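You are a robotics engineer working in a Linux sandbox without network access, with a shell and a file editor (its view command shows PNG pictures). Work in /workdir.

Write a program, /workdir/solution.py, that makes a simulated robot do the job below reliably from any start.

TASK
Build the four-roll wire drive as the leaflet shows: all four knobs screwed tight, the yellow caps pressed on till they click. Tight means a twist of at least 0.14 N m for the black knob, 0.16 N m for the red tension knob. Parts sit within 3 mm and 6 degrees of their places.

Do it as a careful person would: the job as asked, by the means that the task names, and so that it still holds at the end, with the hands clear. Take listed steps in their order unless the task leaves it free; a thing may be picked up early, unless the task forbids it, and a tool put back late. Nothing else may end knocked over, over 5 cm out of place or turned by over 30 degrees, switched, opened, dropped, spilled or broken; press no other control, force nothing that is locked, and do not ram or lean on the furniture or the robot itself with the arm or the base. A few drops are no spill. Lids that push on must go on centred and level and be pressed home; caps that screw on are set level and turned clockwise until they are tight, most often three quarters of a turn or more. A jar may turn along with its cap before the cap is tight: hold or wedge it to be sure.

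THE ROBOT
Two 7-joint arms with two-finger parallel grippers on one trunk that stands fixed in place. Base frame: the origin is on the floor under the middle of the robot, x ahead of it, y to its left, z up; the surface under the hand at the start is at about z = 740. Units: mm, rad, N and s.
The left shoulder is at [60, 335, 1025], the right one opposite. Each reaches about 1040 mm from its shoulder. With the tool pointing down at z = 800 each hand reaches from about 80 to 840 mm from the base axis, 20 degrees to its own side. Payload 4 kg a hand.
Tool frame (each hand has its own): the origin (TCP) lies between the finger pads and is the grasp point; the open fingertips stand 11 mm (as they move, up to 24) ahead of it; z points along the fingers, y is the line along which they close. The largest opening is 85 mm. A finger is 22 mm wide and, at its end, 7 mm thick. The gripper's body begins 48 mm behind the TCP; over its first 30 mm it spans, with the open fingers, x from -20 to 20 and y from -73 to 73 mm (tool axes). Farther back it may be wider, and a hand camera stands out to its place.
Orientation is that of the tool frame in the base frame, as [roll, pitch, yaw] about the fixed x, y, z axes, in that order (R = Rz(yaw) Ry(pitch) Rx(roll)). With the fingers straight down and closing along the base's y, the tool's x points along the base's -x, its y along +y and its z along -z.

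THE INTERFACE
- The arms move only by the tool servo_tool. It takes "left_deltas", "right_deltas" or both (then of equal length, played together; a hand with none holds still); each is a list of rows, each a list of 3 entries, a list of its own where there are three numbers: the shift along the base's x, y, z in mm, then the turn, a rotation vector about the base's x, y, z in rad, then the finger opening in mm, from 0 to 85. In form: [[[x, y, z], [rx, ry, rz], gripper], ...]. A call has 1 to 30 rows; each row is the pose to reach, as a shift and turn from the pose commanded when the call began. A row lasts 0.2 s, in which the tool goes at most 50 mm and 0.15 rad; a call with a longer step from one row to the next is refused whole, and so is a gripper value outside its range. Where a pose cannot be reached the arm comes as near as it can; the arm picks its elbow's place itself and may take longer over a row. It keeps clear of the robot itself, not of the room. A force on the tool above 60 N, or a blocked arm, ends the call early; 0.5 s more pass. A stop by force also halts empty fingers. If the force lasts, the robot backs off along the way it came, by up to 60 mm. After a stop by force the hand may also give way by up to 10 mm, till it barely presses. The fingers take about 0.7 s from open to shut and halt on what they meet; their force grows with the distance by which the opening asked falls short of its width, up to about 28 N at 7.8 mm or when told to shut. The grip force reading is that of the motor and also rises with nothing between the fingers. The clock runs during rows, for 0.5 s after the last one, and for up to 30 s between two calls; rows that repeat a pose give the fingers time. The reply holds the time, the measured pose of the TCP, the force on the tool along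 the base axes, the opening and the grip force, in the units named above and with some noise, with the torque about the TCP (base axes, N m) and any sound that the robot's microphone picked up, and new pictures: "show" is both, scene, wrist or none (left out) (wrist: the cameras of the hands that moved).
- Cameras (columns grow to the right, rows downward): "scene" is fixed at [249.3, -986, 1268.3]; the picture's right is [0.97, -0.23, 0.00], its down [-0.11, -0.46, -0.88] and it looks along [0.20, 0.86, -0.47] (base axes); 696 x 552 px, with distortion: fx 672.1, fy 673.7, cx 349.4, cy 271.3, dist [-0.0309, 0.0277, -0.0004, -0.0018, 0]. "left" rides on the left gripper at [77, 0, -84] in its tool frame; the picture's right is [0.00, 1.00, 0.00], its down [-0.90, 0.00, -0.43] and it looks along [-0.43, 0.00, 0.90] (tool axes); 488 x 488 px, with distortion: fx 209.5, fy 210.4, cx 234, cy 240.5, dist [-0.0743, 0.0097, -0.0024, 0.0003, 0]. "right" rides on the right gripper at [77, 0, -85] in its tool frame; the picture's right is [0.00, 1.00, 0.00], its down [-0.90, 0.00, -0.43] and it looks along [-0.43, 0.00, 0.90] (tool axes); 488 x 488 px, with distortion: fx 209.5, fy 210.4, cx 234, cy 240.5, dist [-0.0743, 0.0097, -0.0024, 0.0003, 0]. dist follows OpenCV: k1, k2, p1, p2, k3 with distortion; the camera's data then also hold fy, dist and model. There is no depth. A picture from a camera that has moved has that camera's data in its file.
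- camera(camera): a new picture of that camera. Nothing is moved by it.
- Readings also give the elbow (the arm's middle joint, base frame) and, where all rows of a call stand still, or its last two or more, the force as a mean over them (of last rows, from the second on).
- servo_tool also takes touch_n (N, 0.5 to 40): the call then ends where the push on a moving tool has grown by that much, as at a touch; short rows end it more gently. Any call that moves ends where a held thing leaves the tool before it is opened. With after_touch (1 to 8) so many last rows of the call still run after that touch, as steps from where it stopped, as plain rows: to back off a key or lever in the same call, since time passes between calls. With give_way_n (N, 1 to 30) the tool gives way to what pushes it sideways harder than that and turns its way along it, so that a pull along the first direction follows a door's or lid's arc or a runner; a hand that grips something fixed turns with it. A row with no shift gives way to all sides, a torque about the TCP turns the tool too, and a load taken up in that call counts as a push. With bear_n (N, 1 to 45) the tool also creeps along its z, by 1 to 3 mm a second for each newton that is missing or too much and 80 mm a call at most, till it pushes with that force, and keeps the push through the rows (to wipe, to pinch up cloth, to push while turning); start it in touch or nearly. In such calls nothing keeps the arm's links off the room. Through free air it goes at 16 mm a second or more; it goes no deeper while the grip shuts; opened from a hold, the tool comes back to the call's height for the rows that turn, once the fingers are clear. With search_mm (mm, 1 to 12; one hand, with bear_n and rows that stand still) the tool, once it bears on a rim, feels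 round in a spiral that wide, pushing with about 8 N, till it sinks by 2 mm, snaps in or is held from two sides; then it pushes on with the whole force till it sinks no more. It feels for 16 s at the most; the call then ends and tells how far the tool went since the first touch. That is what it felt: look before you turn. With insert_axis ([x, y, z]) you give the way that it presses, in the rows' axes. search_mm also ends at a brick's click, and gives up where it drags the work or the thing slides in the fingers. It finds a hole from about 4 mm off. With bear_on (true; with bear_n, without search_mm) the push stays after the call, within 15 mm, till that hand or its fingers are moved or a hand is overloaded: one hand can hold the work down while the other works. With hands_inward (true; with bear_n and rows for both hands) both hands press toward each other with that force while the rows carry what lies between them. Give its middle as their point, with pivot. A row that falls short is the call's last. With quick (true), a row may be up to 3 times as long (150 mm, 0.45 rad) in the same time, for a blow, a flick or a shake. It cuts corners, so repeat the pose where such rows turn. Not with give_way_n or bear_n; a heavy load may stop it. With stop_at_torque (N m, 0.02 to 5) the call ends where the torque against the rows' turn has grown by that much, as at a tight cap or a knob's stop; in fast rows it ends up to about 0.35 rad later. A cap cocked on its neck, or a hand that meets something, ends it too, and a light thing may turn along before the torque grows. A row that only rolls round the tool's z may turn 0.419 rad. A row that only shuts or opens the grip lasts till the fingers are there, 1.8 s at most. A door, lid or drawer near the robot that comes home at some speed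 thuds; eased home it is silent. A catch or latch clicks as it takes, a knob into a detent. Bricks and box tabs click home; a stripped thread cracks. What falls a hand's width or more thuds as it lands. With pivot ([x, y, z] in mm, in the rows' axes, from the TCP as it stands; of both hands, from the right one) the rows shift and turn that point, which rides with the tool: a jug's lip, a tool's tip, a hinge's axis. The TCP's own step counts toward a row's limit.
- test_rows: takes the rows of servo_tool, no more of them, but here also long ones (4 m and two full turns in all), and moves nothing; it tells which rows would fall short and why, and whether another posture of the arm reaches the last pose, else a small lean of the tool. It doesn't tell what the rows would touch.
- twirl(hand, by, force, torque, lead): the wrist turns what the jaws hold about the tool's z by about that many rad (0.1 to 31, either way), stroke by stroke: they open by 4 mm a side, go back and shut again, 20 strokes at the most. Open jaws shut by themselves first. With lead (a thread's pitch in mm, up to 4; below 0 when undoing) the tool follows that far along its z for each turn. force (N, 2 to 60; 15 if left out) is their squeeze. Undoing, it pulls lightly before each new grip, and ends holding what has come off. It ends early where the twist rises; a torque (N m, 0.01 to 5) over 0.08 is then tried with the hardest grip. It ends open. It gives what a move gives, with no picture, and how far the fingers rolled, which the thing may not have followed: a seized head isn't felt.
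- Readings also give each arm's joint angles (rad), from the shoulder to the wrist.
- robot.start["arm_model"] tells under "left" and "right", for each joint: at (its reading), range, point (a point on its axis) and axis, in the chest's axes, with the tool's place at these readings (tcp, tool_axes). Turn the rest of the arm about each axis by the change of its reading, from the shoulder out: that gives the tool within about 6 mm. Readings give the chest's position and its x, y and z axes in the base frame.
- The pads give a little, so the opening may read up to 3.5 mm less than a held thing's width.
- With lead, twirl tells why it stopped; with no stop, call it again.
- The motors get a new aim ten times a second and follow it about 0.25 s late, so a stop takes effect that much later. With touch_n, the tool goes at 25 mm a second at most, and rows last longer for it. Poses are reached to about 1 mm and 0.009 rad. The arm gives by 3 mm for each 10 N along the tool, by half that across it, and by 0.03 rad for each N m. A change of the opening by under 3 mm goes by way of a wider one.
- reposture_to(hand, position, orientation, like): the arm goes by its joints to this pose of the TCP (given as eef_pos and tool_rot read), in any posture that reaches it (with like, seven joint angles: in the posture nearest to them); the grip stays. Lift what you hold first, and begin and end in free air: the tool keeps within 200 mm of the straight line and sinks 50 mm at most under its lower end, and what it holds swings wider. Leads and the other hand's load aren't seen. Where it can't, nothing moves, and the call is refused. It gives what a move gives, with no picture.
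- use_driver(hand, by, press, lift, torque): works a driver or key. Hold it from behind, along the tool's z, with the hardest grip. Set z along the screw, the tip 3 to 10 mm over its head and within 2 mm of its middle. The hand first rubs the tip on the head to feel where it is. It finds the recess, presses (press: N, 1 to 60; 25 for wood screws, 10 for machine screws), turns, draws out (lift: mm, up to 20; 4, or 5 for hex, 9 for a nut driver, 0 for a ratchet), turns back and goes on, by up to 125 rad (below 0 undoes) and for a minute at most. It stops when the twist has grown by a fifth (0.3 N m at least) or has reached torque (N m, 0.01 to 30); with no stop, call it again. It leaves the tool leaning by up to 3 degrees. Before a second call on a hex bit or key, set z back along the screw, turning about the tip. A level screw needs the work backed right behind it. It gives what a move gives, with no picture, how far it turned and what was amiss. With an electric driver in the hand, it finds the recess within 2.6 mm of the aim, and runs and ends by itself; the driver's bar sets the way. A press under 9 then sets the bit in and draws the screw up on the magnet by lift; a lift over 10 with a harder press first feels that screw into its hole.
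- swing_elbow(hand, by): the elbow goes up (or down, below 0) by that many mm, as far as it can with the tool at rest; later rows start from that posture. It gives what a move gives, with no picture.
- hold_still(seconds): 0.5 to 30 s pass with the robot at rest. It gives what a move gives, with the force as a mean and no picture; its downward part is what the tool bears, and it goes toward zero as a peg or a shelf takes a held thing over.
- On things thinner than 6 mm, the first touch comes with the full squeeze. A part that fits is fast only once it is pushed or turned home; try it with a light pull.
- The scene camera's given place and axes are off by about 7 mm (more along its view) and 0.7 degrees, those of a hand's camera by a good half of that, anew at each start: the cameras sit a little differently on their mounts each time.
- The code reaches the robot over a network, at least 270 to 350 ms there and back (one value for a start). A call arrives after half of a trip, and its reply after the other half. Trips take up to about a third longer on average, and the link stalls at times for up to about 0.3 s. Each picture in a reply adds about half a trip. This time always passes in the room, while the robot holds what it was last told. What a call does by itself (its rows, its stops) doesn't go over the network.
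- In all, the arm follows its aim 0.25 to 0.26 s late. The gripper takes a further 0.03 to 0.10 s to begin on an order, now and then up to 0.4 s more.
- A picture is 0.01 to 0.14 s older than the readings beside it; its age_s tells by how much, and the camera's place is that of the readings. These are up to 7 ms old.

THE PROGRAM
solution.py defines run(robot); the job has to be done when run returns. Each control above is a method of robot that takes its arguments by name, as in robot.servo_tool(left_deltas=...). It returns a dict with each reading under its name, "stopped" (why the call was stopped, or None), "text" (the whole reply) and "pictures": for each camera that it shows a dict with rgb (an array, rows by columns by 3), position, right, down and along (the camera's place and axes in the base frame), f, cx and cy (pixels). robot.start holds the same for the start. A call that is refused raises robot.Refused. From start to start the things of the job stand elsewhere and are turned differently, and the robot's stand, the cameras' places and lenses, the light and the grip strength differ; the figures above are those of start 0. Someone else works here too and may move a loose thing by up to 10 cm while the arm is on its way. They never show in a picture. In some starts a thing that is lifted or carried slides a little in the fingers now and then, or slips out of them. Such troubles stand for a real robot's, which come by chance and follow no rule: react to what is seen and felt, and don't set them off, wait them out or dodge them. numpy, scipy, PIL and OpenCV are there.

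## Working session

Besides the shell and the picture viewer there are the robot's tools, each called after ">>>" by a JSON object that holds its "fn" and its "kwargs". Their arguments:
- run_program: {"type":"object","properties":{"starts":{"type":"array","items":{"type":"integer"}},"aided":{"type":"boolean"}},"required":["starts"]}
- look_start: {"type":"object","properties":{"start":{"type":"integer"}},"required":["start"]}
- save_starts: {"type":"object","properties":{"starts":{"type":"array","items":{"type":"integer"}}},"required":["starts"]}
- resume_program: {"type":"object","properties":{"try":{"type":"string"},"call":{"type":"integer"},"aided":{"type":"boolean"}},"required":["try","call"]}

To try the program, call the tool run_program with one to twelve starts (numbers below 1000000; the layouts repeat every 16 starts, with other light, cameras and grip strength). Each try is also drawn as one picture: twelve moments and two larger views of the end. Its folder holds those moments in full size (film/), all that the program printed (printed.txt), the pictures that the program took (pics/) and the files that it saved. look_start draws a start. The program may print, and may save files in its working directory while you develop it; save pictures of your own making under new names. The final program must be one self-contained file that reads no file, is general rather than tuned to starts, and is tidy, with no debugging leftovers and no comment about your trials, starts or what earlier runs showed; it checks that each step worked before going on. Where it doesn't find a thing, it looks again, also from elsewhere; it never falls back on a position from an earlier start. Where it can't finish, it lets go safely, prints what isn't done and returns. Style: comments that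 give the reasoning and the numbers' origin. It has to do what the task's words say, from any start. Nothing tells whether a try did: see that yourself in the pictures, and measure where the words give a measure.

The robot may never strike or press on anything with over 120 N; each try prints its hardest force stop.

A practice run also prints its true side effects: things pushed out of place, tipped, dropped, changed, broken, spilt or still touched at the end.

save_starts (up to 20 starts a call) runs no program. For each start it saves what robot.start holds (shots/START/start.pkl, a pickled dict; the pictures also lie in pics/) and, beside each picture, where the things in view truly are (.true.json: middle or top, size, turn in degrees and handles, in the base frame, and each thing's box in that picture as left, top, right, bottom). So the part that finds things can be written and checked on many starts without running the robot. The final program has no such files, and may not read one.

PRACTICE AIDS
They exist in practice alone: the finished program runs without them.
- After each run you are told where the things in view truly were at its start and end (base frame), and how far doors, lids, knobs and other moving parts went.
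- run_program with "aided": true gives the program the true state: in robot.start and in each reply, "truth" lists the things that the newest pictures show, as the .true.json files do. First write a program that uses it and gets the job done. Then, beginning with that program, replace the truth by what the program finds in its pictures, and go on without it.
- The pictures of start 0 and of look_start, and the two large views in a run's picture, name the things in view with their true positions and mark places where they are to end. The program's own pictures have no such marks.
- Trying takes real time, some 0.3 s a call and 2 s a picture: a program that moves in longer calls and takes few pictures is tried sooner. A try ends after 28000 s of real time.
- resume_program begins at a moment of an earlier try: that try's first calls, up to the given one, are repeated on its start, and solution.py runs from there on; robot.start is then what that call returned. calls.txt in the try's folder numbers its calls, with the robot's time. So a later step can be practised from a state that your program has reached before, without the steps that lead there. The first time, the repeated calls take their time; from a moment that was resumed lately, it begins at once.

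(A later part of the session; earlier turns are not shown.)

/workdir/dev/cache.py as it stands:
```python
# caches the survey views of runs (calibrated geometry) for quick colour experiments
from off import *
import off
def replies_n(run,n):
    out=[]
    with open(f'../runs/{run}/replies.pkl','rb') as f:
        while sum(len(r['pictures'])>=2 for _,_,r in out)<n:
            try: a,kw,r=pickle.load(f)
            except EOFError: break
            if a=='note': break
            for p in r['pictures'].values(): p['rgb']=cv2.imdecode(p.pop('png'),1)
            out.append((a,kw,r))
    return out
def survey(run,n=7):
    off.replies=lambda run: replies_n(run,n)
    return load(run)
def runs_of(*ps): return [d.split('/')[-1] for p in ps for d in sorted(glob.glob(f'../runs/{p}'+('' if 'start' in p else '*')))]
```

```bash
cd /workdir/dev; cat src/80_job.py; cat ex12.py hook.py build.sh st.sh det.sh
```

```text
# ------------------------------------------------------------------ the job

# Where the left camera looks from, counted from the plate's middle: place, heading and lean.
# The right one mirrors it. Slanted views from several sides fix the cameras' mounts.
PLUMB = (0, 0, 0)
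CLOSE_UPS = [((-120, 190, 200), -2.6, (0, -0.35, 0)), ((0, 130, 190), -1.57, (-0.5, 0, 0))]
SURVEY = [((x, y, 260), 0, PLUMB) for x, y in ((-120, 150), (120, 150), (120, 380), (-120, 380))]
TURNED_SURVEY = [((x, y, 260), 1.2, PLUMB)
                 for x, y in ((-150, 480), (90, 480), (90, 230), (-150, 230))]
AHEAD = (450, 0, 900)       # the middle of what the hands reach, well over the bench
PARKED = (260, 600, 1000)   # the left hand's place while the right one works
AT_EASE = [-0.94, 0.12, 0, 1.89, 0, 1.13, 0.94]     # either arm's joints there, by the arm model
MAX_TRIES = 12              # for one part; turning it over and passing it across take up to three

PITCH = 1                   # of the knobs' M6 threads,
THREAD = 6                  # which take hold this far over the seat
FIRST_STROKE = 4.0          # rad, the most that one call can turn about an axis beside the TCP
FLAT = np.pi / 3            # from one side of the black knob to the next
MAX_STROKES = 14            # twice as many as the thread is long


class Builder:
    """Carries out the steps and checks each."""

    def __init__(self, robot):
        self.hands = [Hand(robot, name) for name in ("left", "right")]
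        self.bench = self.finder = None
        self.shifts = itertools.cycle(40 * np.c_[circle(5), np.zeros(5)] + 30 * EX)

    def tour(self, middle, stops):
        """The views of both hands from a list of stops."""
        views = []
        for hand in self.hands:
            self.untwist(hand)
        for eye, heading, lean in stops:
            paths = {}
            for hand in self.hands:
                mirror = np.array([1, hand.side, 1])
                rot = tool_axes(hand.side * heading, hand.side * mirror * lean)
                goal = pose_of(middle + mirror * eye - rot @ CAMERA[:3, 3], rot)
                hand.opening = WIDE_OPEN
                paths[hand] = self.route(hand, goal)
            check(play(paths, show="wrist"))
            views += [hand.view for hand in self.hands]
        return views

    def route(self, hand, goal):
        """A hand's path to a goal, with a last row to settle. It stays high till there is a map."""
        path = Planner(self.bench).route(hand, goal) if self.bench else hand.line(hand.aim, goal)
        return path + [goal]

    def find_work(self):
        """Finds the plate, calibrates both cameras on it and finds the parts."""
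        first_views = [hand.view for hand in self.hands]
        plate = find_plate(first_views)
        if plate is None:
            plate = find_plate(self.tour(AHEAD, SURVEY))
        if plate is None:
            raise Setback("the base plate is not in sight")
        views = self.tour(plate[:3, 3], CLOSE_UPS + SURVEY)
        self.bench = Bench(calibrate(self.hands, plate, first_views + views), views)
        self.finder = Finder(self.bench)
        self.finder.take_stock(views)
        note('bench', plate=self.bench.plate, cams=[(h.mount, h.gain, h.palette) for h in self.hands], loose=[(KINDS.index(p.kind), p.pose) for p in self.bench.loose])  # DEV
        log('stock', len(self.bench.loose), [k.name for k in self.bench.missing()])  # DEV

    def search(self, kind):
        """Looks for a part of this kind on the plate, and over the bench from new places."""
        middle, shift = self.bench.plate[:3, 3], next(self.shifts)
        views = self.tour(middle, CLOSE_UPS)
        for stops in (SURVEY, TURNED_SURVEY):
            views += self.tour(middle + shift, stops)
            note('search', kind=KINDS.index(kind), count=len(views), fitted=len(self.bench.fitted))  # DEV
            self.finder.take_stock(views, dropped=kind)
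            [log('STRAY', p.middle.round(1), round(tilt_of(p.pose), 2), round(p.merit), truth_near(p.middle)) for p in self.bench.loose if p.stray]  # DEV
            log('stock', len(self.bench.loose + self.bench.fitted), [k.name for k in self.bench.missing()])  # DEV
            if not self.bench.missing():
                break

    def parking(self, hand):
        """A hand's path to its place at the side; none if it is there."""
        goal = pose_of(np.multiply(PARKED, (1, hand.side, 1)), tool_axes(0))
        return self.route(hand, goal) if apart(goal, hand.aim)[0] > 10 else []

    def untwist(self, hand):
        """Resets the posture of an arm that has wound itself up, in the free air at the side.

        That happens bit by bit when the upper arm passes the vertical, and in the
        end the first joint's stop keeps the hand from reaching across the bench.
        """
        if hand.twist > 1:
            check(hand.follow(self.parking(hand)))
            hand.reposture(AT_EASE)

    def travel(self, hand, goal, **options):
        """Takes a hand to a goal, while the other one gets out of its way."""
        other, = set(self.hands) - {hand}
        away, path = self.parking(other), self.route(hand, goal)
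        head_start = max(len(away) - len(path), 4) if away else 0
        check(play({other: away, hand: [hand.aim] * head_start + path}, **options))
        if any(apart(hand.pose, goal) > (3, 0.03)):
            check(hand.move(goal, **options))
        if any(apart(hand.pose, goal) > (5, 0.05)):
            raise Setback("the arm fell short")

    def nearer_hand(self, pose):
        return self.hands[int(pose[1, 3] < 0)]

    def plan(self, part, seat, failed):
        """The next move for a part. Where it cannot be gripped, it is gently pushed aside."""
        planner = Planner(self.bench, part)
        move = planner.plan(part, seat, self.hands, failed)
        if move:
            return move
        hand = self.nearer_hand(part.pose)
        start, end = planner.sweep(part, hand)
        log('SWEEP', start[:3, 3].round(), end[:3, 3].round())  # DEV
        hand.opening = 0
        self.travel(hand, moved(start, EZ * HOVER))
        hand.lower(start, 8, stride=10)
        hand.move(end, 4, touch_n=5)
        raise Setback("there was no room to grip it")

    def approach(self, part, seat, failed):
        """Takes a hand over a part and measures it from there. Gives the move that grips it."""
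        move = self.plan(part, seat, failed)
        for _ in range(4):
            hand = move.hand
            hand.opening = move.opening
            log('plan', hand.name, round(move.cost), move.direct, 'part', part.middle.round(1), round(tilt_of(part.pose), 2), 'to', move.release[:3, 3].round(), np.round(hand.stance(move.grasp), 2), np.round(hand.stance(move.release), 2))  # DEV
            self.untwist(hand)
            failed.append(move)     # until it has worked
            self.travel(hand, move.hover, show="wrist")
            if not self.finder.review(part, hand.view):
                log('review', DEV.best and '%.2f %.2f' % (DEV.best.colour, DEV.best.edges), truth_near(part.middle))  # DEV
                raise Setback("it is no longer where it was seen")
            failed.pop()
            log('seen', part.middle.round(1), round(tilt_of(part.pose), 2), 'score %.2f %.2f' % (DEV.best.colour, DEV.best.edges), truth_near(part.middle))  # DEV
            move = self.plan(part, seat, failed)
            if move.hand is hand and all(apart(move.hover, hand.aim) < (25, 0.6)):
                return move
        raise Setback("the views of it do not agree")

    def grip(self, move):
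        """Takes hold of a part from just over it."""
        hand, part, handle = move.hand, move.load.part, move.load.handle
        hand.opening = move.opening
        if any(apart(move.hover, hand.aim) > (3, 0.05)):
            check(hand.move(move.hover))
        if hand.lower(move.grasp, 12, stride=10) > 3:
            raise Setback("the fingers met something on their way down")
        hand.opening = 0
        check(hand.follow([hand.aim]))
        if handle not in part.kind.handles:     # it may have turned, but no part is under 12 mm
            handle = replace(handle, width=max(hand.gap, 12))
            log('PINCH', move.load.handle.width, hand.gap)  # DEV
        if abs(hand.gap - handle.width) > 3:
            raise Setback("the fingers did not close on it as they should")
        x, _, z = apply(inverse(move.grasp), hand.pose[:3, 3])      # the pads centre it along y
        hand.load = Load(part, handle, move.load.grip @ pose_of((x, 0, z)))
        self.bench.loose.remove(part)

    def carry(self, hand, target, height, exact=False):
        """Takes the held part to a height over a pose and sees how it sits in the fingers.

        Gives the tool's pose at which the part is at that pose.
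        """
        load, grip = hand.load, hand.load.grip
        self.travel(hand, moved(target @ grip, EZ * height), show="wrist")
        if not hand.holds():
            raise Setback("it slipped out of the fingers")
        if not hand.measure_grip() and exact:
            raise Setback("it sits askew in the fingers")
        if not load.part.kind.period:       # a round part need not be turned back
            target = target @ pose_of(rot=turn(EZ * yaw_of(grip @ inverse(load.grip))))
        return target @ load.grip

    def set_down(self, hand, target):
        """Puts the held part down at a pose, and sees how it came to lie."""
        load = hand.load
        hand.lower(self.carry(hand, target, 20), 5)
        part = Part(load.part.kind, hand.pose @ inverse(load.grip))
        hand.let_go()
        if self.finder.review(part, hand.view):
            self.bench.loose.append(part)
        log('down', part.middle.round(1), round(tilt_of(part.pose), 2), truth_near(part.middle))  # DEV

    def insert(self, hand, goal, short):
        """Lowers the held part onto its pin or into its socket, to so far short of the goal."""
        entry = hand.load.part.kind.entry
        check(hand.move(at_height(goal, min(goal[2, 3] + entry + 4, hand.aim[2, 3]))))
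        goal = moved(goal, EZ * short)
        for _ in range(3):
            # Aiming 1 mm deeper makes up for the arm's play.
            if hand.lower(at_height(hand.aim, goal[2, 3] - 1), 7) > 3.5 and hand.holds():
                hand.follow([hand.aim] * 3, bear_n=9, search_mm=5)      # it stands on a rim
            if not hand.holds():
                raise Setback("it slipped out of the fingers")
            left = (hand.pose - goal)[2, 3]
            log('left', left.round(1))  # DEV
            if left < 2.5:
                return
        if short + left > entry - 4:    # else it is on its pin, and can be pressed home
            raise Setback("it does not go onto its seat")

    def set_on(self, hand, target):
        """Takes the held part to its seat. A cap is pressed on, a knob started on its thread."""
        load, kind = hand.load, hand.load.part.kind
        goal = self.carry(hand, target, kind.entry + 10, exact=True)
        hand.clicked = False
        self.insert(hand, goal, THREAD if kind.twist else kind.drop)
        if kind.clicks and not hand.clicked:
            hand.follow([hand.aim] * 5, bear_n=15)      # about the most that the pads pass on
        if kind.twist:
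            hand.load = None    # from here on it must not be lifted
            axis = (hand.aim @ inverse(load.grip))[:3, 3]
            check(hand.follow([turned_about(hand.aim, axis, turn(-EZ * angle))
                               for angle in np.linspace(0, FIRST_STROKE, MAX_ROWS)], bear_n=6))

    def assemble(self, move, seat):
        """Fits the held part on its seat, lets go, and sees or feels that it is home."""
        hand, load = move.hand, move.hand.load
        kind = load.part.kind
        if not load.part.sits_on(seat):
            self.set_on(hand, move.target)
        hand.load = None
        if kind.twist:
            self.screw(hand, kind, seat)
        yaw = 0 if kind.period else yaw_of(inverse(seat) @ hand.pose @ inverse(load.grip))
        part = Part(kind, seat @ pose_of(rot=turn(EZ * yaw)))
        hand.let_go()
        note('placed', kind=KINDS.index(kind), pose=part.pose)  # DEV
        log('placed rise %.1f' % self.finder.rise(part, [hand.view]), '%.2f %.2f' % (DEV.best.colour, DEV.best.edges), truth_near(part.middle))  # DEV
        if abs(self.finder.rise(part, [hand.view])) > 2.5 or kind.clicks and not hand.clicked:
            self.press_home(hand, part)
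        return part

    def press_home(self, hand, part):
        """Presses on a part with the fingertips, and feels whether its top is where it belongs."""
        kind = part.kind
        top = kind.handles[0].band[1]
        hand.opening = 14 if kind.entry > top else 0        # astride a pin that comes through
        tip = apply(part.pose @ kind.handles[-1].frame, EZ * (top + fingertip(hand.opening)))
        goal = pose_of(tip, tool_axes(yaw_of(self.bench.plate)))
        self.travel(hand, moved(goal, EZ * (kind.entry + 10)))
        left = hand.lower(moved(goal, -EZ * 10), 20) - 10   # the arm gives by 7 mm at that push
        log('PRESS', round(left, 1))  # DEV
        hand.move(moved(goal, EZ * HOVER), 25)
        if abs(left) > 2:
            raise Setback("it is not down on its seat")

    def screw(self, hand, kind, seat):
        """Turns a knob that is on its thread clockwise, stroke by stroke, until it is tight."""
        handle = kind.handles[0]
        centre, height = (seat @ grip_on(handle, 0, 0))[:3, 3], THREAD - 1

        def roll(opening, angle, sink=0, **options):
            hand.opening = opening
            path = [pose_of(centre + EZ * (height - share * sink),
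                            tool_axes(yaw_of(hand.aim) + share * angle))
                    for share in np.linspace(0, 1, int(np.ceil(abs(angle) / ROW_ROLL)) + 1)]
            return hand.follow([hand.aim] + path, **options)

        def wind_up(limit):     # by whole flats, so that the pads meet two of them again
            check(roll(handle.width + 8, (limit - hand.roll) // FLAT * FLAT))

        for _ in range(MAX_STROKES):
            wind_up(MAX_ROLL)
            angle = hand.roll + 2.5 * FLAT
            sink = min(height, PITCH * angle / (2 * np.pi))
            # A light grip, about 12 N, cannot harm the thread while a fast stroke comes to a stop.
            stopped = roll(handle.width - 4.5, -angle, sink, stop_at_torque=0.1)
            height -= sink
            if stopped or sink < PITCH / 2:     # a weak grip may slip without a stop
                wind_up(FLAT)
                if self.tighten(hand, kind.twist):
                    return
        raise Setback("it does not get tight")

    def tighten(self, hand, needed):
        """Turns on in small steps with the hardest grip. True if the twist reached what is needed.

        The twist grows by 0.4 N m a rad, and steeply from 0.24 N m on. It is read
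        at rest; one reading is good to 0.025 N m, so several are averaged. With
        a weak grip the pads begin to slip at about 0.21 N m.
        """
        hand.opening, twists = 0, []
        hand.follow([hand.aim])
        for step in range(20):
            angle = 0.05 if max(twists, default=0) < 0.2 else 0.03
            hand.follow([moved(hand.aim, rot=turn(-EZ * angle))])
            twists.append(hand.reading("wrist_torque")[2])
            log('twists', np.round(twists, 2)) if step == 19 or step >= 2 and np.mean(twists[-3:]) > needed + 0.08 or step == 5 and np.mean(twists) < 0.04 else None  # DEV
            if step >= 2 and np.mean(twists[-3:]) > needed + 0.08:
                return True
            if step == 5 and np.mean(twists) < 0.04:    # it still runs free
                return False
        return np.convolve(twists, np.full(5, 0.2)).max() > needed + 0.02

    def free_hands(self):
        """Brings both hands into free air, empty. What they hold goes back where it lay."""
        for hand in self.hands:
            if hand.holds():
                self.set_down(hand, hand.load.part.pose)
            elif hand.load or hand.aim[2, 3] < self.bench.plate[2, 3] + 100:
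                hand.let_go()

    def advance(self, kind, seat, failed):
        """Makes the next move with a part of this kind. Gives the part if it is then fitted."""
        parts = [part for part in self.bench.loose if part.kind is kind]
        if not parts:
            raise Setback("none is in sight")
        # What has fallen on the plate may be in the way. The left seat comes first.
        part = max(parts, key=lambda part: (part.stray, part.middle[1]))
        if part.sits_on(seat) and not kind.twist:
            part.pose = seat
            self.press_home(self.nearer_hand(seat), part)
            self.bench.loose.remove(part)
            return part
        move = self.approach(part, seat, failed)
        failed.append(move)     # if it comes up again, it has not helped
        self.grip(move)
        if move.direct or part.sits_on(seat):
            return self.assemble(move, seat)
        self.set_down(move.hand, move.target)
        return None

    def install(self, kind, seat):
        """Fits a part of this kind on a seat. After a setback it starts over from a new survey."""
        failed, upset = [], False
        for _ in range(MAX_TRIES):
            log('=====', kind.name, seat[:3, 3].round(1))  # DEV
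            try:
                if upset or kind in self.bench.missing():
                    self.free_hands()
                    self.search(kind)
                part, upset = self.advance(kind, seat, failed), False
            except Setback as setback:
                print(f"{kind.name}: {setback}")
                log('SETBACK', setback)  # DEV
                part, upset = None, True
            if part:
                self.bench.fitted.append(part)
                return
        raise Setback(f"the {kind.name} could not be fitted")

    def build(self):
        """Does the leaflet's steps, and at last looks whether all is still in place."""
        self.find_work()
        for kind in KINDS:
            for seat in kind.seats:
                self.install(kind, self.bench.plate @ seat)
        views = self.tour(self.bench.plate[:3, 3], CLOSE_UPS[::-1])
        note('final')  # DEV
        log('final', [(round(self.finder.rise(part, views), 1), round(DEV.best.colour, 2), round(DEV.best.edges, 2)) for part in self.bench.fitted])  # DEV
        for part in self.bench.fitted:
            if abs(self.finder.rise(part, views)) > 3:
                raise Setback(f"the last look does not show a {part.kind.name} in its place")

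    def withdraw(self):
        """Leaves both hands empty and clear of the work."""
        if self.bench:
            self.free_hands()
            for hand in self.hands:
                hand.follow(self.parking(hand))


def run(robot):
    builder, troubles = Builder(robot), []
    for step in (builder.build, builder.withdraw):
        try:
            step()
        except Setback as setback:
            troubles.append(str(setback))
    fitted = [part.kind for part in builder.bench.fitted] if builder.bench else []
    troubles += [f"{len(kind.seats) - fitted.count(kind)} x {kind.name} not fitted"
                 for kind in KINDS if fitted.count(kind) < len(kind.seats)]
    print(f"Not done: {'; '.join(troubles)}." if troubles else "The wire drive is built.")

# dev harness: leaves parts in awkward places, to exercise the recovery
LIMIT = 1700
_carry = Builder.carry
def _awkward_pose(self, hand, rng):
    B, load = self.bench, hand.load; kind = load.part.kind; P = Planner(B); H = P.heights
    disc = kind.two_sided and not kind.period
    mode = rng.choice(['lean', 'lean', 'onto'] if disc else ['lean', 'flat'] if kind.period > 4 else ['topple', 'topple', 'flat', 'channel'])
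    for attempt in range(6000):
        if attempt == 3000: mode = 'flat'
        theta = {'lean': rng.uniform(.8, 1.05) if disc else rng.uniform(.3, .55), 'topple': 1.05, 'channel': 1.05}.get(mode, 0)
        rot = turn(EZ * rng.uniform(0, 6.3)) @ turn(load.grip[:3, 1] * theta * rng.choice((-1, 1)))
        if mode == 'onto':
            o = B.loose[rng.integers(len(B.loose))]
            if o.middle[2] > 763: continue
            p = pose_of(apply(B.to_plate, o.middle) + unit(np.r_[rng.normal(size=2), 0]) * (o.kind.handles[0].width / 2 + 8), rot)
            p = grounded(kind, p, H[cells(apply(p, kind.points))].max() + 2)
        else:
            way = -EX if mode == 'channel' else (EX, -EX, EY, -EY)[rng.integers(4)]
            at = rng.uniform((-50, -110, 0), (50, 110, 0)); at = at - way * (at @ way) - way * (190 if mode == 'channel' else 130 if way[0] else 195)
            p = grounded(kind, pose_of(at - rot @ kind.middle, rot), -60 if mode == 'channel' else -50)
            def hits(p):
                q = apply(p, kind.points); return (q[:, 2] - H[cells(q)]).min() < -0.5
            if hits(p): continue
            while not hits(moved(p, way)): p = moved(p, way)
            if mode == 'lean' and -way @ rot[:, 2] < 0.97 * np.sin(theta): continue
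            if mode != 'channel' and np.abs(apply(p, kind.points) @ way).min() > (65 if way[0] else 130): continue
            if mode == 'flat' and kind.period > 4 and abs(way @ rot[:, 0]) > .1: continue
        release = B.plate @ p @ load.grip
        lift = max(0, P.lift(release, hand_points(round(hand.gap + 8)), 4) + 1)
        release = moved(release, EZ * lift)
        if lift < (3 if mode == 'lean' else 40) and hand.strain(release) < 1 and hand.strain(moved(release, EZ * 60)) < 1:
            return mode, release, lift
def _dropping(self, hand, target, height, exact=False):
    load = hand.load
    if not hasattr(self, 'rng'):
        self.rng = np.random.default_rng(int(self.hands[0].robot.start['pictures']['left']['rgb'].sum()))
        self.todo = set(self.rng.choice(18, 6, replace=False).tolist()); log('DROPS', sorted(self.todo))
    n = len(self.bench.fitted)
    if n > max(self.todo, default=-1) and n > getattr(self, 'last', -1): raise TimeoutError('all recovered')
    if exact and n in self.todo:
        self.todo.remove(n); self.last = n
        found = _awkward_pose(self, hand, self.rng)
        if found:
            mode, release, lift = found
            self.travel(hand, moved(release, EZ * 20)); hand.lower(release, 5); hand.let_go()
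            log('DROP', mode, round(lift), [(apply(self.bench.to_plate, t['centre']).round().tolist(), t.get('tilt')) for t in hand.reply.get('truth', []) if t['name'] == load.part.kind.name and norm(t['centre'] - release[:3, 3]) < 150])
            raise Setback('harness drop')
    return _carry(self, hand, target, height, exact)
Builder.carry = _dropping
Builder.screw = lambda *a: None
_press = Builder.press_home
Builder.press_home = lambda self, hand, part: part.kind.twist or _press(self, hand, part)
MAX_TRIES = 8


# ======================= development harness (not part of the solution)
import pickle as _pk, time as _time, traceback as _tb
_LOG = open('log.txt', 'w')
def log(*a):
    print(*a, file=_LOG, flush=True)
def note(tag, **k):
    _pk.dump(('note', tag, dict(k, pictures={})), PROXY._f); PROXY._f.flush()
def truth_near(p):
    T = [t for t in (PROXY.last.get('truth') or []) if 'centre' in t]
    if not T: return ''
    t = min(T, key=lambda t: norm(np.array(t['centre']) - p))
    if norm(np.array(t['centre']) - p) > 25: return ''
    return 'TRUE %s d=%s tilt %s yaw %s' % (t['name'].split()[-1], (np.array(t['centre']) - p).round(1), t.get('tilt'), t.get('yaw'))
np.set_printoptions(suppress=True, linewidth=200)
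class _Proxy:
    def __init__(s, robot):
        s._r = robot; s.start = robot.start; s.Refused = robot.Refused; s._n = 0; s._t0 = _time.time()
        s._f = open('replies.pkl', 'wb'); s._known = set(robot.start); s._save('start', {}, robot.start)
    def _save(s, name, kw, r):
        q = dict(r)
        q['pictures'] = {c: {k: v for k, v in p.items() if k != 'rgb'} | {'png': cv2.imencode('.png', p['rgb'], [cv2.IMWRITE_PNG_COMPRESSION, 1])[1]} for c, p in (r.get('pictures') or {}).items()}
        _pk.dump((name, kw, q), s._f); s._f.flush()
    def __getattr__(s, name):
        f = getattr(s._r, name)
        def call(**kw):
            try: r = f(**kw)
            except s.Refused as e:
                log('REFUSED', name, e); raise
            if r.get('clock', 0) > globals().get('LIMIT', 1500): raise TimeoutError('dev time limit')
            s._n += 1; s._save(name, kw, r); s.last = r if 'clock' in r else getattr(s, 'last', None)
            opts = {k: (len(v) if k.endswith('deltas') else v) for k, v in kw.items()}
            if 'left_eef_pos' not in r:
                log(' ', s._n, name, opts, r['text'][:300].replace('\n', ' | ')); return r
            extra = [l for l in r['text'].split('\n') if l.split(':')[0] not in s._known and 'allow a turn' not in l and 'mean force' not in l]
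            for h in ('left', 'right'):
                if h + '_deltas' in kw or kw.get('hand') == h:
                    o = {k: v for k, v in opts.items() if not k.endswith('deltas') and k != 'hand'}
                    log(' ', s._n, f"{r['clock']}s/{_time.time()-s._t0:.0f}", h[0].upper(), opts.get(h + '_deltas', name), o or '', r[h + '_eef_pos'], 'F', r.get(h + '_mean force', r[h + '_ft_force']), 'Tz', r[h + '_wrist_torque'][2], 'g', r[h + '_finger_gap'], r[h + '_finger_force'], 'j', [round(j, 1) for j in r[h + '_joint angles'][2:]], extra or '', r['stopped'] if r['stopped'] and not any(r['stopped'] in e for e in extra) else '')
            return r
        return call
_run = run
def run(robot):
    global PROXY
    PROXY = _Proxy(robot)
    try: _run(PROXY)
    except Exception:
        log(_tb.format_exc()); print(_tb.format_exc()[-600:])
    log('cpu', _time.process_time(), 'real', _time.time() - PROXY._t0)
#!/bin/bash
# usage: build.sh [extra files...]  -> solution.py with the harness;  build.sh final -> clean
cd /workdir/dev
if [ "$1" = final ]; then cat src/*.py | grep -v '# DEV$' > ../solution.py; else cat src/*.py "$@" hook.py > ../solution.py; fi
python3 -m py_compile ../solution.py && wc -l ../solution.py
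#!/bin/bash
cd /workdir/dev; export OMP_NUM_THREADS=1 OPENBLAS_NUM_THREADS=1; rm -f ../pics/a.png ../pics/b.png
OUT=../pics/a.png python3 t_stray.py $1 > o1.txt 2>&1 &
OUT=../pics/b.png python3 t_stray.py $2 > o2.txt 2>&1; wait
cat o1.txt o2.txt | sed 's/array//g; s/  */ /g; s/\[ /[/g; s/[(),]//g'
#!/bin/bash
# usage: det.sh "runsA" "runsB"
cd /workdir/dev; export OMP_NUM_THREADS=1 OPENBLAS_NUM_THREADS=1
python3 t_det.py $1 > o1.txt 2>&1 &
python3 t_det.py $2 > o2.txt 2>&1; wait
cat o1.txt o2.txt | sed 's/  */ /g; s/\[ /[/g; s/counts \[0, 0, 0, 0, 0, 0, 0, 0, 0, 0\]/OK/; s/ foot.*//' | awk '/^==/{printf "%s", $2; next}{print}'
```

```bash
cd /workdir/dev; cat t_stray.py; echo ------; cat t_det.py; echo -----; cat t_real.py; echo ----; cat off.py; cat sm.py
```

```text
from off import *
from cache import runs_of
def cases(run):
    hands,out=replay(run)
    tag,n,views=out[0]; B=Bench(n['plate'],views[2:])
    order=[(k,s) for k in KINDS for s in k.seats]; placed={}
    for tag,n,v in out:
        if tag=='placed':
            i=min((i for i,(k,s) in enumerate(order) if k is KINDS[n['kind']]),key=lambda i:apart(B.plate@order[i][1],n['pose'])[0]); placed[i]=Part(order[i][0],n['pose'])
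        if tag=='search':
            kind=KINDS[n['kind']]; i0=[k for k,s in order].index(kind)
            B.fitted=[placed.get(i) or Part(order[i][0],B.plate@order[i][1]) for i in range(n.get('fitted',max(i0,max(placed,default=-1)+1)))]
            vs=v[-n['count']:]
            T={tuple(t['centre']):t for x in vs for t in x.truth or [] if t['name']==kind.name and t['centre'][2]>785 and all(p.kind is not kind or norm(p.middle-t['centre'])>4 for p in B.fitted)}
            B.hands=hands
            yield B,kind,vs,next(iter(T.values()),None)
if __name__=='__main__':
  ims=[]; lim=int(os.environ.get('LIM',2))
  for run in runs_of(*sys.argv[1:]):
    cnt={}
    for B,kind,vs,t in cases(run):
        key=(kind,len(B.fitted)); cnt[key]=cnt.get(key,0)+1
        if cnt[key]>lim or os.environ.get('K','') not in kind.name: continue
        t0=time.time(); p=StraySearch(B,kind,vs).on_plate()
        pk=np.array(np.unravel_index(DEV.votes.argmax(),DEV.votes.shape))*3+(-70,-135,3)
        ok=(p is None)==(t is None) and (p is None or norm(p.middle-t['centre'])<2.5)
        print('  ' if ok else '!!',run[9:],kind.name.split()[0],kind.name.split()[-1],'true',t and (apply(B.to_plate,t['centre']).round(),t['tilt']),'peak',pk,DEV.votes.max().round(2),p and ((p.middle-(t['centre'] if t else B.plate[:3,3])).round(1),round(np.degrees(tilt_of(p.pose)))),[(round(r.merit),'%.2f %.2f'%(r.colour,r.edges)) for r in DEV.rivals[:2]],round(time.time()-t0))
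        if p and cnt[key]==1:
            seat=B.plate@[s for k in KINDS for s in k.seats][len(B.fitted)]; B.loose=[p]
            try: m=Planner(B,p).plan(p,seat,B.hands,[]); print('      plan',round(m.cost),m.direct,'seat',p.sits_on(seat))
            except Setback as e: print('      PLAN',e,'seat',p.sits_on(seat))
        if cnt[key]==1 and (not ok or 'ALL' in os.environ):
            at=np.array(t['centre']) if t else apply(B.plate,pk)
            for v in DEV.blind[:4]:
                ims.append(draw(v,[(kind.solids,r.pose) for r in DEV.rivals[:1]],2,at,45))
            for v in DEV.blind[:4]:
                u=np.clip(v.project(np.array([at]))[0].astype(int),45,443); ims.append(cv2.resize(np.dstack([v.layers[SURFACES.index(kind.solids[0].colour)]*v.clear]*3)[u[1]-45:u[1]+45,u[0]-45:u[0]+45],None,fx=2,fy=2))
  if ims: mont(ims[:72],os.environ.get('OUT','../pics/a.png'),8)
------
from cache import *
crops=[]
for run in runs_of(*sys.argv[1:]):
    hands,views,truth=survey(run); views=views[:14]
    truth=list({(t['name'],tuple(t['centre'])):t for v in views[2:] for t in v.truth or []}.values())
    t=time.time(); P=calibrate(hands,find_plate(views[:2]),views); t1=time.time(); B=Bench(P,views[2:]); t2=time.time()
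    print('==',run,P[:3,3].round(1),'foot',np.array(B.foot).round(),'board',*B.corners)
    errs=[]; F=Finder(B); ident=F.identify
    def spy(p,vs,kinds,whole):
        B.free=None; part=ident(p,vs,kinds,whole)
        if not kinds: return
        if part is None:
            print('  none',p.mean(0),len(p),len(vs),[(r.kind.name,round(r.merit),'%.2f %.2f'%(r.colour,r.edges)) for r in DEV.rivals[:1]])
            if DEV.rivals: crops.extend(draw(v,[(DEV.best.kind.solids,DEV.best.pose)],3,DEV.best.pose[:3,3],30) for v in (vs*3)[:3])
            return
        b=DEV.best
        tr=min(truth,key=lambda t:norm(t['centre']-part.middle),default=dict(centre=np.zeros(3),yaw=0)); e=part.middle-tr['centre']
        other=next((r for r in DEV.rivals if r.kind is not part.kind or (angle_between(r.pose[:3,2],part.pose[:3,2])>.7) or (part.kind.name=='pressure arm' and r.pose[:3,0]@part.pose[:3,0]<0)),None)
        ey=np.degrees(wrap(yaw_of(part.pose)-np.radians(tr['yaw']),part.kind.period)) if part.kind.period else 0
        known=norm(e)<20; tl=np.degrees(tilt_of(part.pose))
        bad=known and (norm(e)>2.5 or abs(ey)>5 or abs(tl-tr['tilt'])>3 or tr['name'].split()[-1]!=part.kind.name.split()[-1] or tr['name'][:5]!=part.kind.name[:5]) or b.colour<0.6 or b.edges<0.42 or (other and other.merit>0.98*b.merit) or (not known and tl>0.1) or b is B.free
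        if known: errs.append(e)
        if bad:
            print(f"  {part.kind.name:20s}",part.middle.round(),(tr['name'],e.round(1),'tilt',tr['tilt'],'dyaw',round(ey)) if known else '-','tilt %.0f'%tl,'sc %.0f %.2f %.2f'%(DEV.rivals[0].merit,DEV.rivals[0].colour,DEV.rivals[0].edges),'next',other and (other.kind.name,round(other.merit),round(np.degrees(tilt_of(other.pose)))),len(part.views))
            crops.extend(draw(v,[(part.kind.solids,part.pose)],3,part.middle,30) for v in (part.views*3)[:3])
        return part
    F.identify=spy; F.take_stock(views[2:])
    print('  counts',[sum(p.kind is k for p in B.loose)-len(k.seats) for k in KINDS],'err',np.mean(errs,0),np.std(errs,0),'t %.1f minmerit %.0f'%(time.time()-t2,min(p.merit for p in B.loose)))
if crops: mont(crops[:90],f'../pics/b{sys.argv[1][-1]}.png',9)
-----
from t_stray import *
def show(run,B,kind,vs,p):
    seat=B.plate@[s for k in KINDS for s in k.seats][len(B.fitted)]
    P=Planner(B,p); t0=time.time(); m=P.plan(p,seat,B.hands,[])
    print(run,vs[-1].call,kind.name,apply(B.to_plate,p.middle).round(),p.pose[:3,2],m and (m.hand.name,round(m.cost),m.direct,'PINCH' if m.load.handle not in kind.handles else '',round(m.load.handle.width),m.opening,m.grasp[:3,1],m.grasp[:3,2]),round(time.time()-t0))
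for run,name,lim in (('016_start2021','white wire',2),('016_start2020','grooved',2),('022_start3009','arm',4),('022_start3004','cap',1)):
    n=0
    for B,kind,vs,t in cases(run):
        if name not in kind.name: continue
        n+=1
        if n>lim: break
        Finder(B).take_stock(vs,kind)
        p=max([p for p in B.loose if p.kind is kind],key=lambda p:(B.is_stray(p),p.middle[1]))
        show(run,B,kind,vs,p)
----
import glob,pickle,sys,time,types,os
os.chdir('/workdir/dev')
exec(compile(''.join(open(f).read() for f in sorted(glob.glob('src/*.py'))),'SOL','exec'))
open('SOL','w').write(''.join(open(f).read() for f in sorted(glob.glob('src/*.py'))))
from mont import mont
np.set_printoptions(suppress=True,precision=2,linewidth=200)
def replies(run):
    out=[]
    with open(f'../runs/{run}/replies.pkl','rb') as f:
        while True:
            try: n,kw,r=pickle.load(f)
            except (EOFError,pickle.UnpicklingError): return out
            for p in r['pictures'].values(): p['rgb']=cv2.imdecode(p.pop('png'),1)
            out.append((n,kw,r))
def load(run):
    R=replies(run); robot=types.SimpleNamespace(start=R[0][2])
    hands=[Hand(robot,n) for n in ('left','right')]; views=[h.view for h in hands]; truth={}
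    for v in views: v.call=0
    for i,(n,kw,r) in enumerate(R):
        for t in r.get('truth',[]): truth[(t['name'],tuple(t['centre']))]=t
        for h in hands:
            if i and h.name in r['pictures']:
                h.take(r,h.aim); h.view.call=i; h.view.truth=r.get('truth'); views.append(h.view)
    return hands,views,list(truth.values())
def draw(v,items,sc=3,at=None,half=40):
    im=cv2.resize(v.picture['rgb'],None,fx=sc,fy=sc,interpolation=cv2.INTER_CUBIC)
    for solids,T in items:
        for u in (Edges(solids,T,v).pixels+.5)*sc-.5: im[int(round(u[1])):int(round(u[1]))+2,int(round(u[0])):int(round(u[0]))+2]=(0,255,0)
    if at is not None:
        u=np.clip(v.project(np.array([at]))[0].astype(int),half,488-half); im=im[(u[1]-half)*sc:(u[1]+half)*sc,(u[0]-half)*sc:(u[0]+half)*sc]
    return im.copy()
def replay(run):
    """Yields (tag, note dict, latest view) with calibrated hands."""
    R=replies(run); robot=types.SimpleNamespace(start=R[0][2]); hands=[Hand(robot,n) for n in ('left','right')]; views=[]; out=[]; n=0
    for name,kw,r in R[1:]:
        if name=='note':
            if kw=='bench':
                for h,c in zip(hands,r['cams']): h.mount=c[0]; learn_colours(h,r['plate'],[v for v in views if v.hand is h])
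            out.append((kw,r,list(views))); continue
        n+=1
        new=[]
        for h in hands:
            if h.name in r['pictures']:
                h.take(r,h.aim); h.view.call=n; h.view.truth=r.get('truth'); new.append(h.view)
        views+=sorted(new,key=lambda v:-v.eye[2] if len(out) else 0)
    return hands,out
import sys,re,glob
for run in sys.argv[1:]:
  for d in sorted(glob.glob(f'/workdir/runs/{run}*')):
    print('==',d.split('/')[-1]); cur=''; last=''; cnt=0
    for l in open(d+'/log.txt'):
        l=re.sub(r' +',' ',l.rstrip().replace('[ ','[').replace('np.float64',''))
        if l.startswith(' ') and l.split()[0].isdigit(): last=' '.join(l.split()[:2])
        if l.startswith('====='): cur=' '.join(l.split('[')[0].split()[1:])
        m=re.search(r'd=\[(.*?)\]',l); off=m and max(abs(float(x)) for x in m.group(1).split())>2 and cur.split()[-1] in l
        w=l.split()[0] if l.split() else ''
        show=off or w in('SETBACK','PRESS','REFUSED','Traceback','STRAY','PINCH','SWEEP','review','DROP','DROPS') or 'Error' in l or 'SLID' in l or 'heard' in l and 'snap' not in l or w=='left' and float(l.split()[1])>2.5 or w=='stock' and not l.endswith('18 []') or 'out of reach' in l or w=='placed' and (abs(float(l.split()[2]))>2 or float(l.split()[4])<0.33)
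        if w=='twists': v=l.split('[')[1].strip(']').split(); print('  tw',len(v),*v[-3:],end='')
        if w=='final' and '-f' in sys.argv: print(l.replace('(','').replace(')',''))
        if show and (cnt:=cnt+1)<25: print(' ',last.split('/')[0],cur,'|',l[:140])
    print('  END',last)
```

```bash
cd /workdir/dev; sed -i 's/B.is_stray(p)/p.stray/' t_real.py; export OMP_NUM_THREADS=1 OPENBLAS_NUM_THREADS=1; (timeout 560 python3 t_real.py > o3.txt 2>&1 &) ; cat cache.py; timeout 500 python3 t_det.py 022_start3000 022_start3001 022_start3002 014_start18 2>&1 | cut -c1-200; cat o3.txt
```

```text
# caches the survey views of runs (calibrated geometry) for quick colour experiments
from off import *
import off
def replies_n(run,n):
    out=[]
    with open(f'../runs/{run}/replies.pkl','rb') as f:
        while sum(len(r['pictures'])>=2 for _,_,r in out)<n:
            try: a,kw,r=pickle.load(f)
            except EOFError: break
            if a=='note': break
            for p in r['pictures'].values(): p['rgb']=cv2.imdecode(p.pop('png'),1)
            out.append((a,kw,r))
    return out
def survey(run,n=7):
    off.replies=lambda run: replies_n(run,n)
    return load(run)
def runs_of(*ps): return [d.split('/')[-1] for p in ps for d in sorted(glob.glob(f'../runs/{p}'+('' if 'start' in p else '*')))]
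numpy/_core/fromnumeric.py:3860: RuntimeWarning: Mean of empty slice.
  return _methods._mean(a, axis=axis, dtype=dtype,
numpy/_core/_methods.py:144: RuntimeWarning: invalid value encountered in scalar divide
  ret = ret.dtype.type(ret / rcount)
numpy/_core/_methods.py:222: RuntimeWarning: Degrees of freedom <= 0 for slice
  ret = _var(a, axis=axis, dtype=dtype, out=out, ddof=ddof,
numpy/_core/_methods.py:180: RuntimeWarning: invalid value encountered in divide
  arrmean = um.true_divide(arrmean, div, out=arrmean,
numpy/_core/_methods.py:214: RuntimeWarning: invalid value encountered in scalar divide
  ret = ret.dtype.type(ret / rcount)
== 022_start3000 [ 434.7 -160.   800.1] foot [   0.  175. -250.  179.] board [-195. -391.] [135. 391.]
  grooved drive roll   [ 230. -245.  753.] - tilt 22 sc 723 0.88 0.69 next ('white wire guide', 427, 85) 4
  counts [0, 0, 0, 0, 0, 0, 0, 0, 0, 0] err nan nan t 15.2 minmerit 302
== 022_start3001 [534.8  -9.  800. ] foot [   0.  215. -238.  190.] board [-195. -391.] [135. 391.]
  counts [0, 0, 0, 0, 0, 0, 0, 0, 0, 0] err nan nan t 20.8 minmerit 240
== 022_start3002 [435.1  39.4 799.9] foot [  -0.  184. -288.  138.] board [-195. -391.] [137. 391.]
  pressure arm         [414. 455. 760.] - tilt 31 sc 2294 0.93 0.78 next ('pressure arm', 2017, 31) 4
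  counts [0, 0, 0, 0, 0, 0, 0, 0, 0, 0] err nan nan t 16.4 minmerit 226
== 014_start18 [584.4  39.7 800. ] foot [  -0.  201. -132.  294.] board [-195. -389.] [135. 391.]
  none [-168.85 -281.05] 82 4 [('grooved drive roll', 294, '0.63 0.22')]
  brass wire guide     [ 596. -375.  758.] ('brass wire guide', array([-1.2, -0.1,  0. ]), 'tilt', 0, 'dyaw', -5) tilt 0 sc 455 0.76 0.66 next ('yellow axle cap', 141, 0) 4
  none [-178.03  365.81] 62 3 [('white gear', 374, '0.63 0.18')]
  none [-135.2   378.93] 15 4 [('white wire guide', 141, '0.66 0.06')]
  brass pinion         [ 422. -232.  756.] ('brass pinion', array([-0.7,  0.2,  0. ]), 'tilt', 0, 'dyaw', 0) tilt 0 sc 319 0.47 0.52 next ('brass pinion', 81, 58) 4
  counts [0, 0, 0, 0, 0, 0, 0, 0, 0, 0] err [-0.65 -0.2   0.03] [0.35 0.25 0.07] t 17.2 minmerit 129
```

```bash
cd /workdir/dev; sleep 200; cat o3.txt; pgrep -f t_real
```

```text
016_start2021 83 white wire guide [18. -3. 17.] [0.9  0.02 0.44] ('right', 464, False, 'PINCH', 27, 39, array([-0., -1.,  0.]), array([-0.,  0., -1.])) 1
016_start2021 89 white wire guide [18. -3. 17.] [0.89 0.02 0.45] ('right', 464, False, 'PINCH', 27, 39, array([-0., -1.,  0.]), array([-0.,  0., -1.])) 1
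016_start2020 129 grooved drive roll [ 8. 44. 26.] [-0.7  -0.   -0.71] ('left', 474, False, 'PINCH', 41, 51, array([ 0.71, -0.71,  0.  ]), array([-0.18, -0.18, -0.97])) 1
016_start2020 135 grooved drive roll [-139.  -74.  -44.] [-0.  0.  1.] ('left', 44, True, '', 40, 52, array([1., 0., 0.]), array([ 0., -0., -1.])) 0
022_start3009 110 pressure arm [-16. 186. -33.] [-0.  0.  1.] ('right', 64, True, '', 19, 29, array([ 0.12,  0.99, -0.  ]), array([ 0., -0., -1.])) 0
022_start3009 122 pressure arm [ 21. 180. -33.] [-0.  0.  1.] ('right', 67, True, '', 19, 31, array([ 0.17, -0.99,  0.  ]), array([ 0., -0., -1.])) 0
022_start3009 133 pressure arm [ 61. 142. -40.] [ 0.2  -0.98 -0.01] ('left', 497, False, 'PINCH', 48, 58, array([-0.5 ,  0.87, -0.  ]), array([-0.22, -0.13, -0.97])) 0
022_start3009 144 pressure arm [ 18. 148. -40.] [-0.06  1.   -0.  ] ('left', 111, False, '', 8, 18, array([-1.  , -0.06,  0.  ]), array([ 0.04, -0.71, -0.71])) 0
022_start3004 111 yellow axle cap [158. 134. -52.] [-0.38 -0.92  0.  ] ('left', 464, False, 'PINCH', 20, 32, array([ 0., -1., -0.]), array([ 0.26, -0.  , -0.97])) 1
```

```bash
cd /workdir/dev; ./build.sh ex12.py
```

```text
2056 ../solution.py
```

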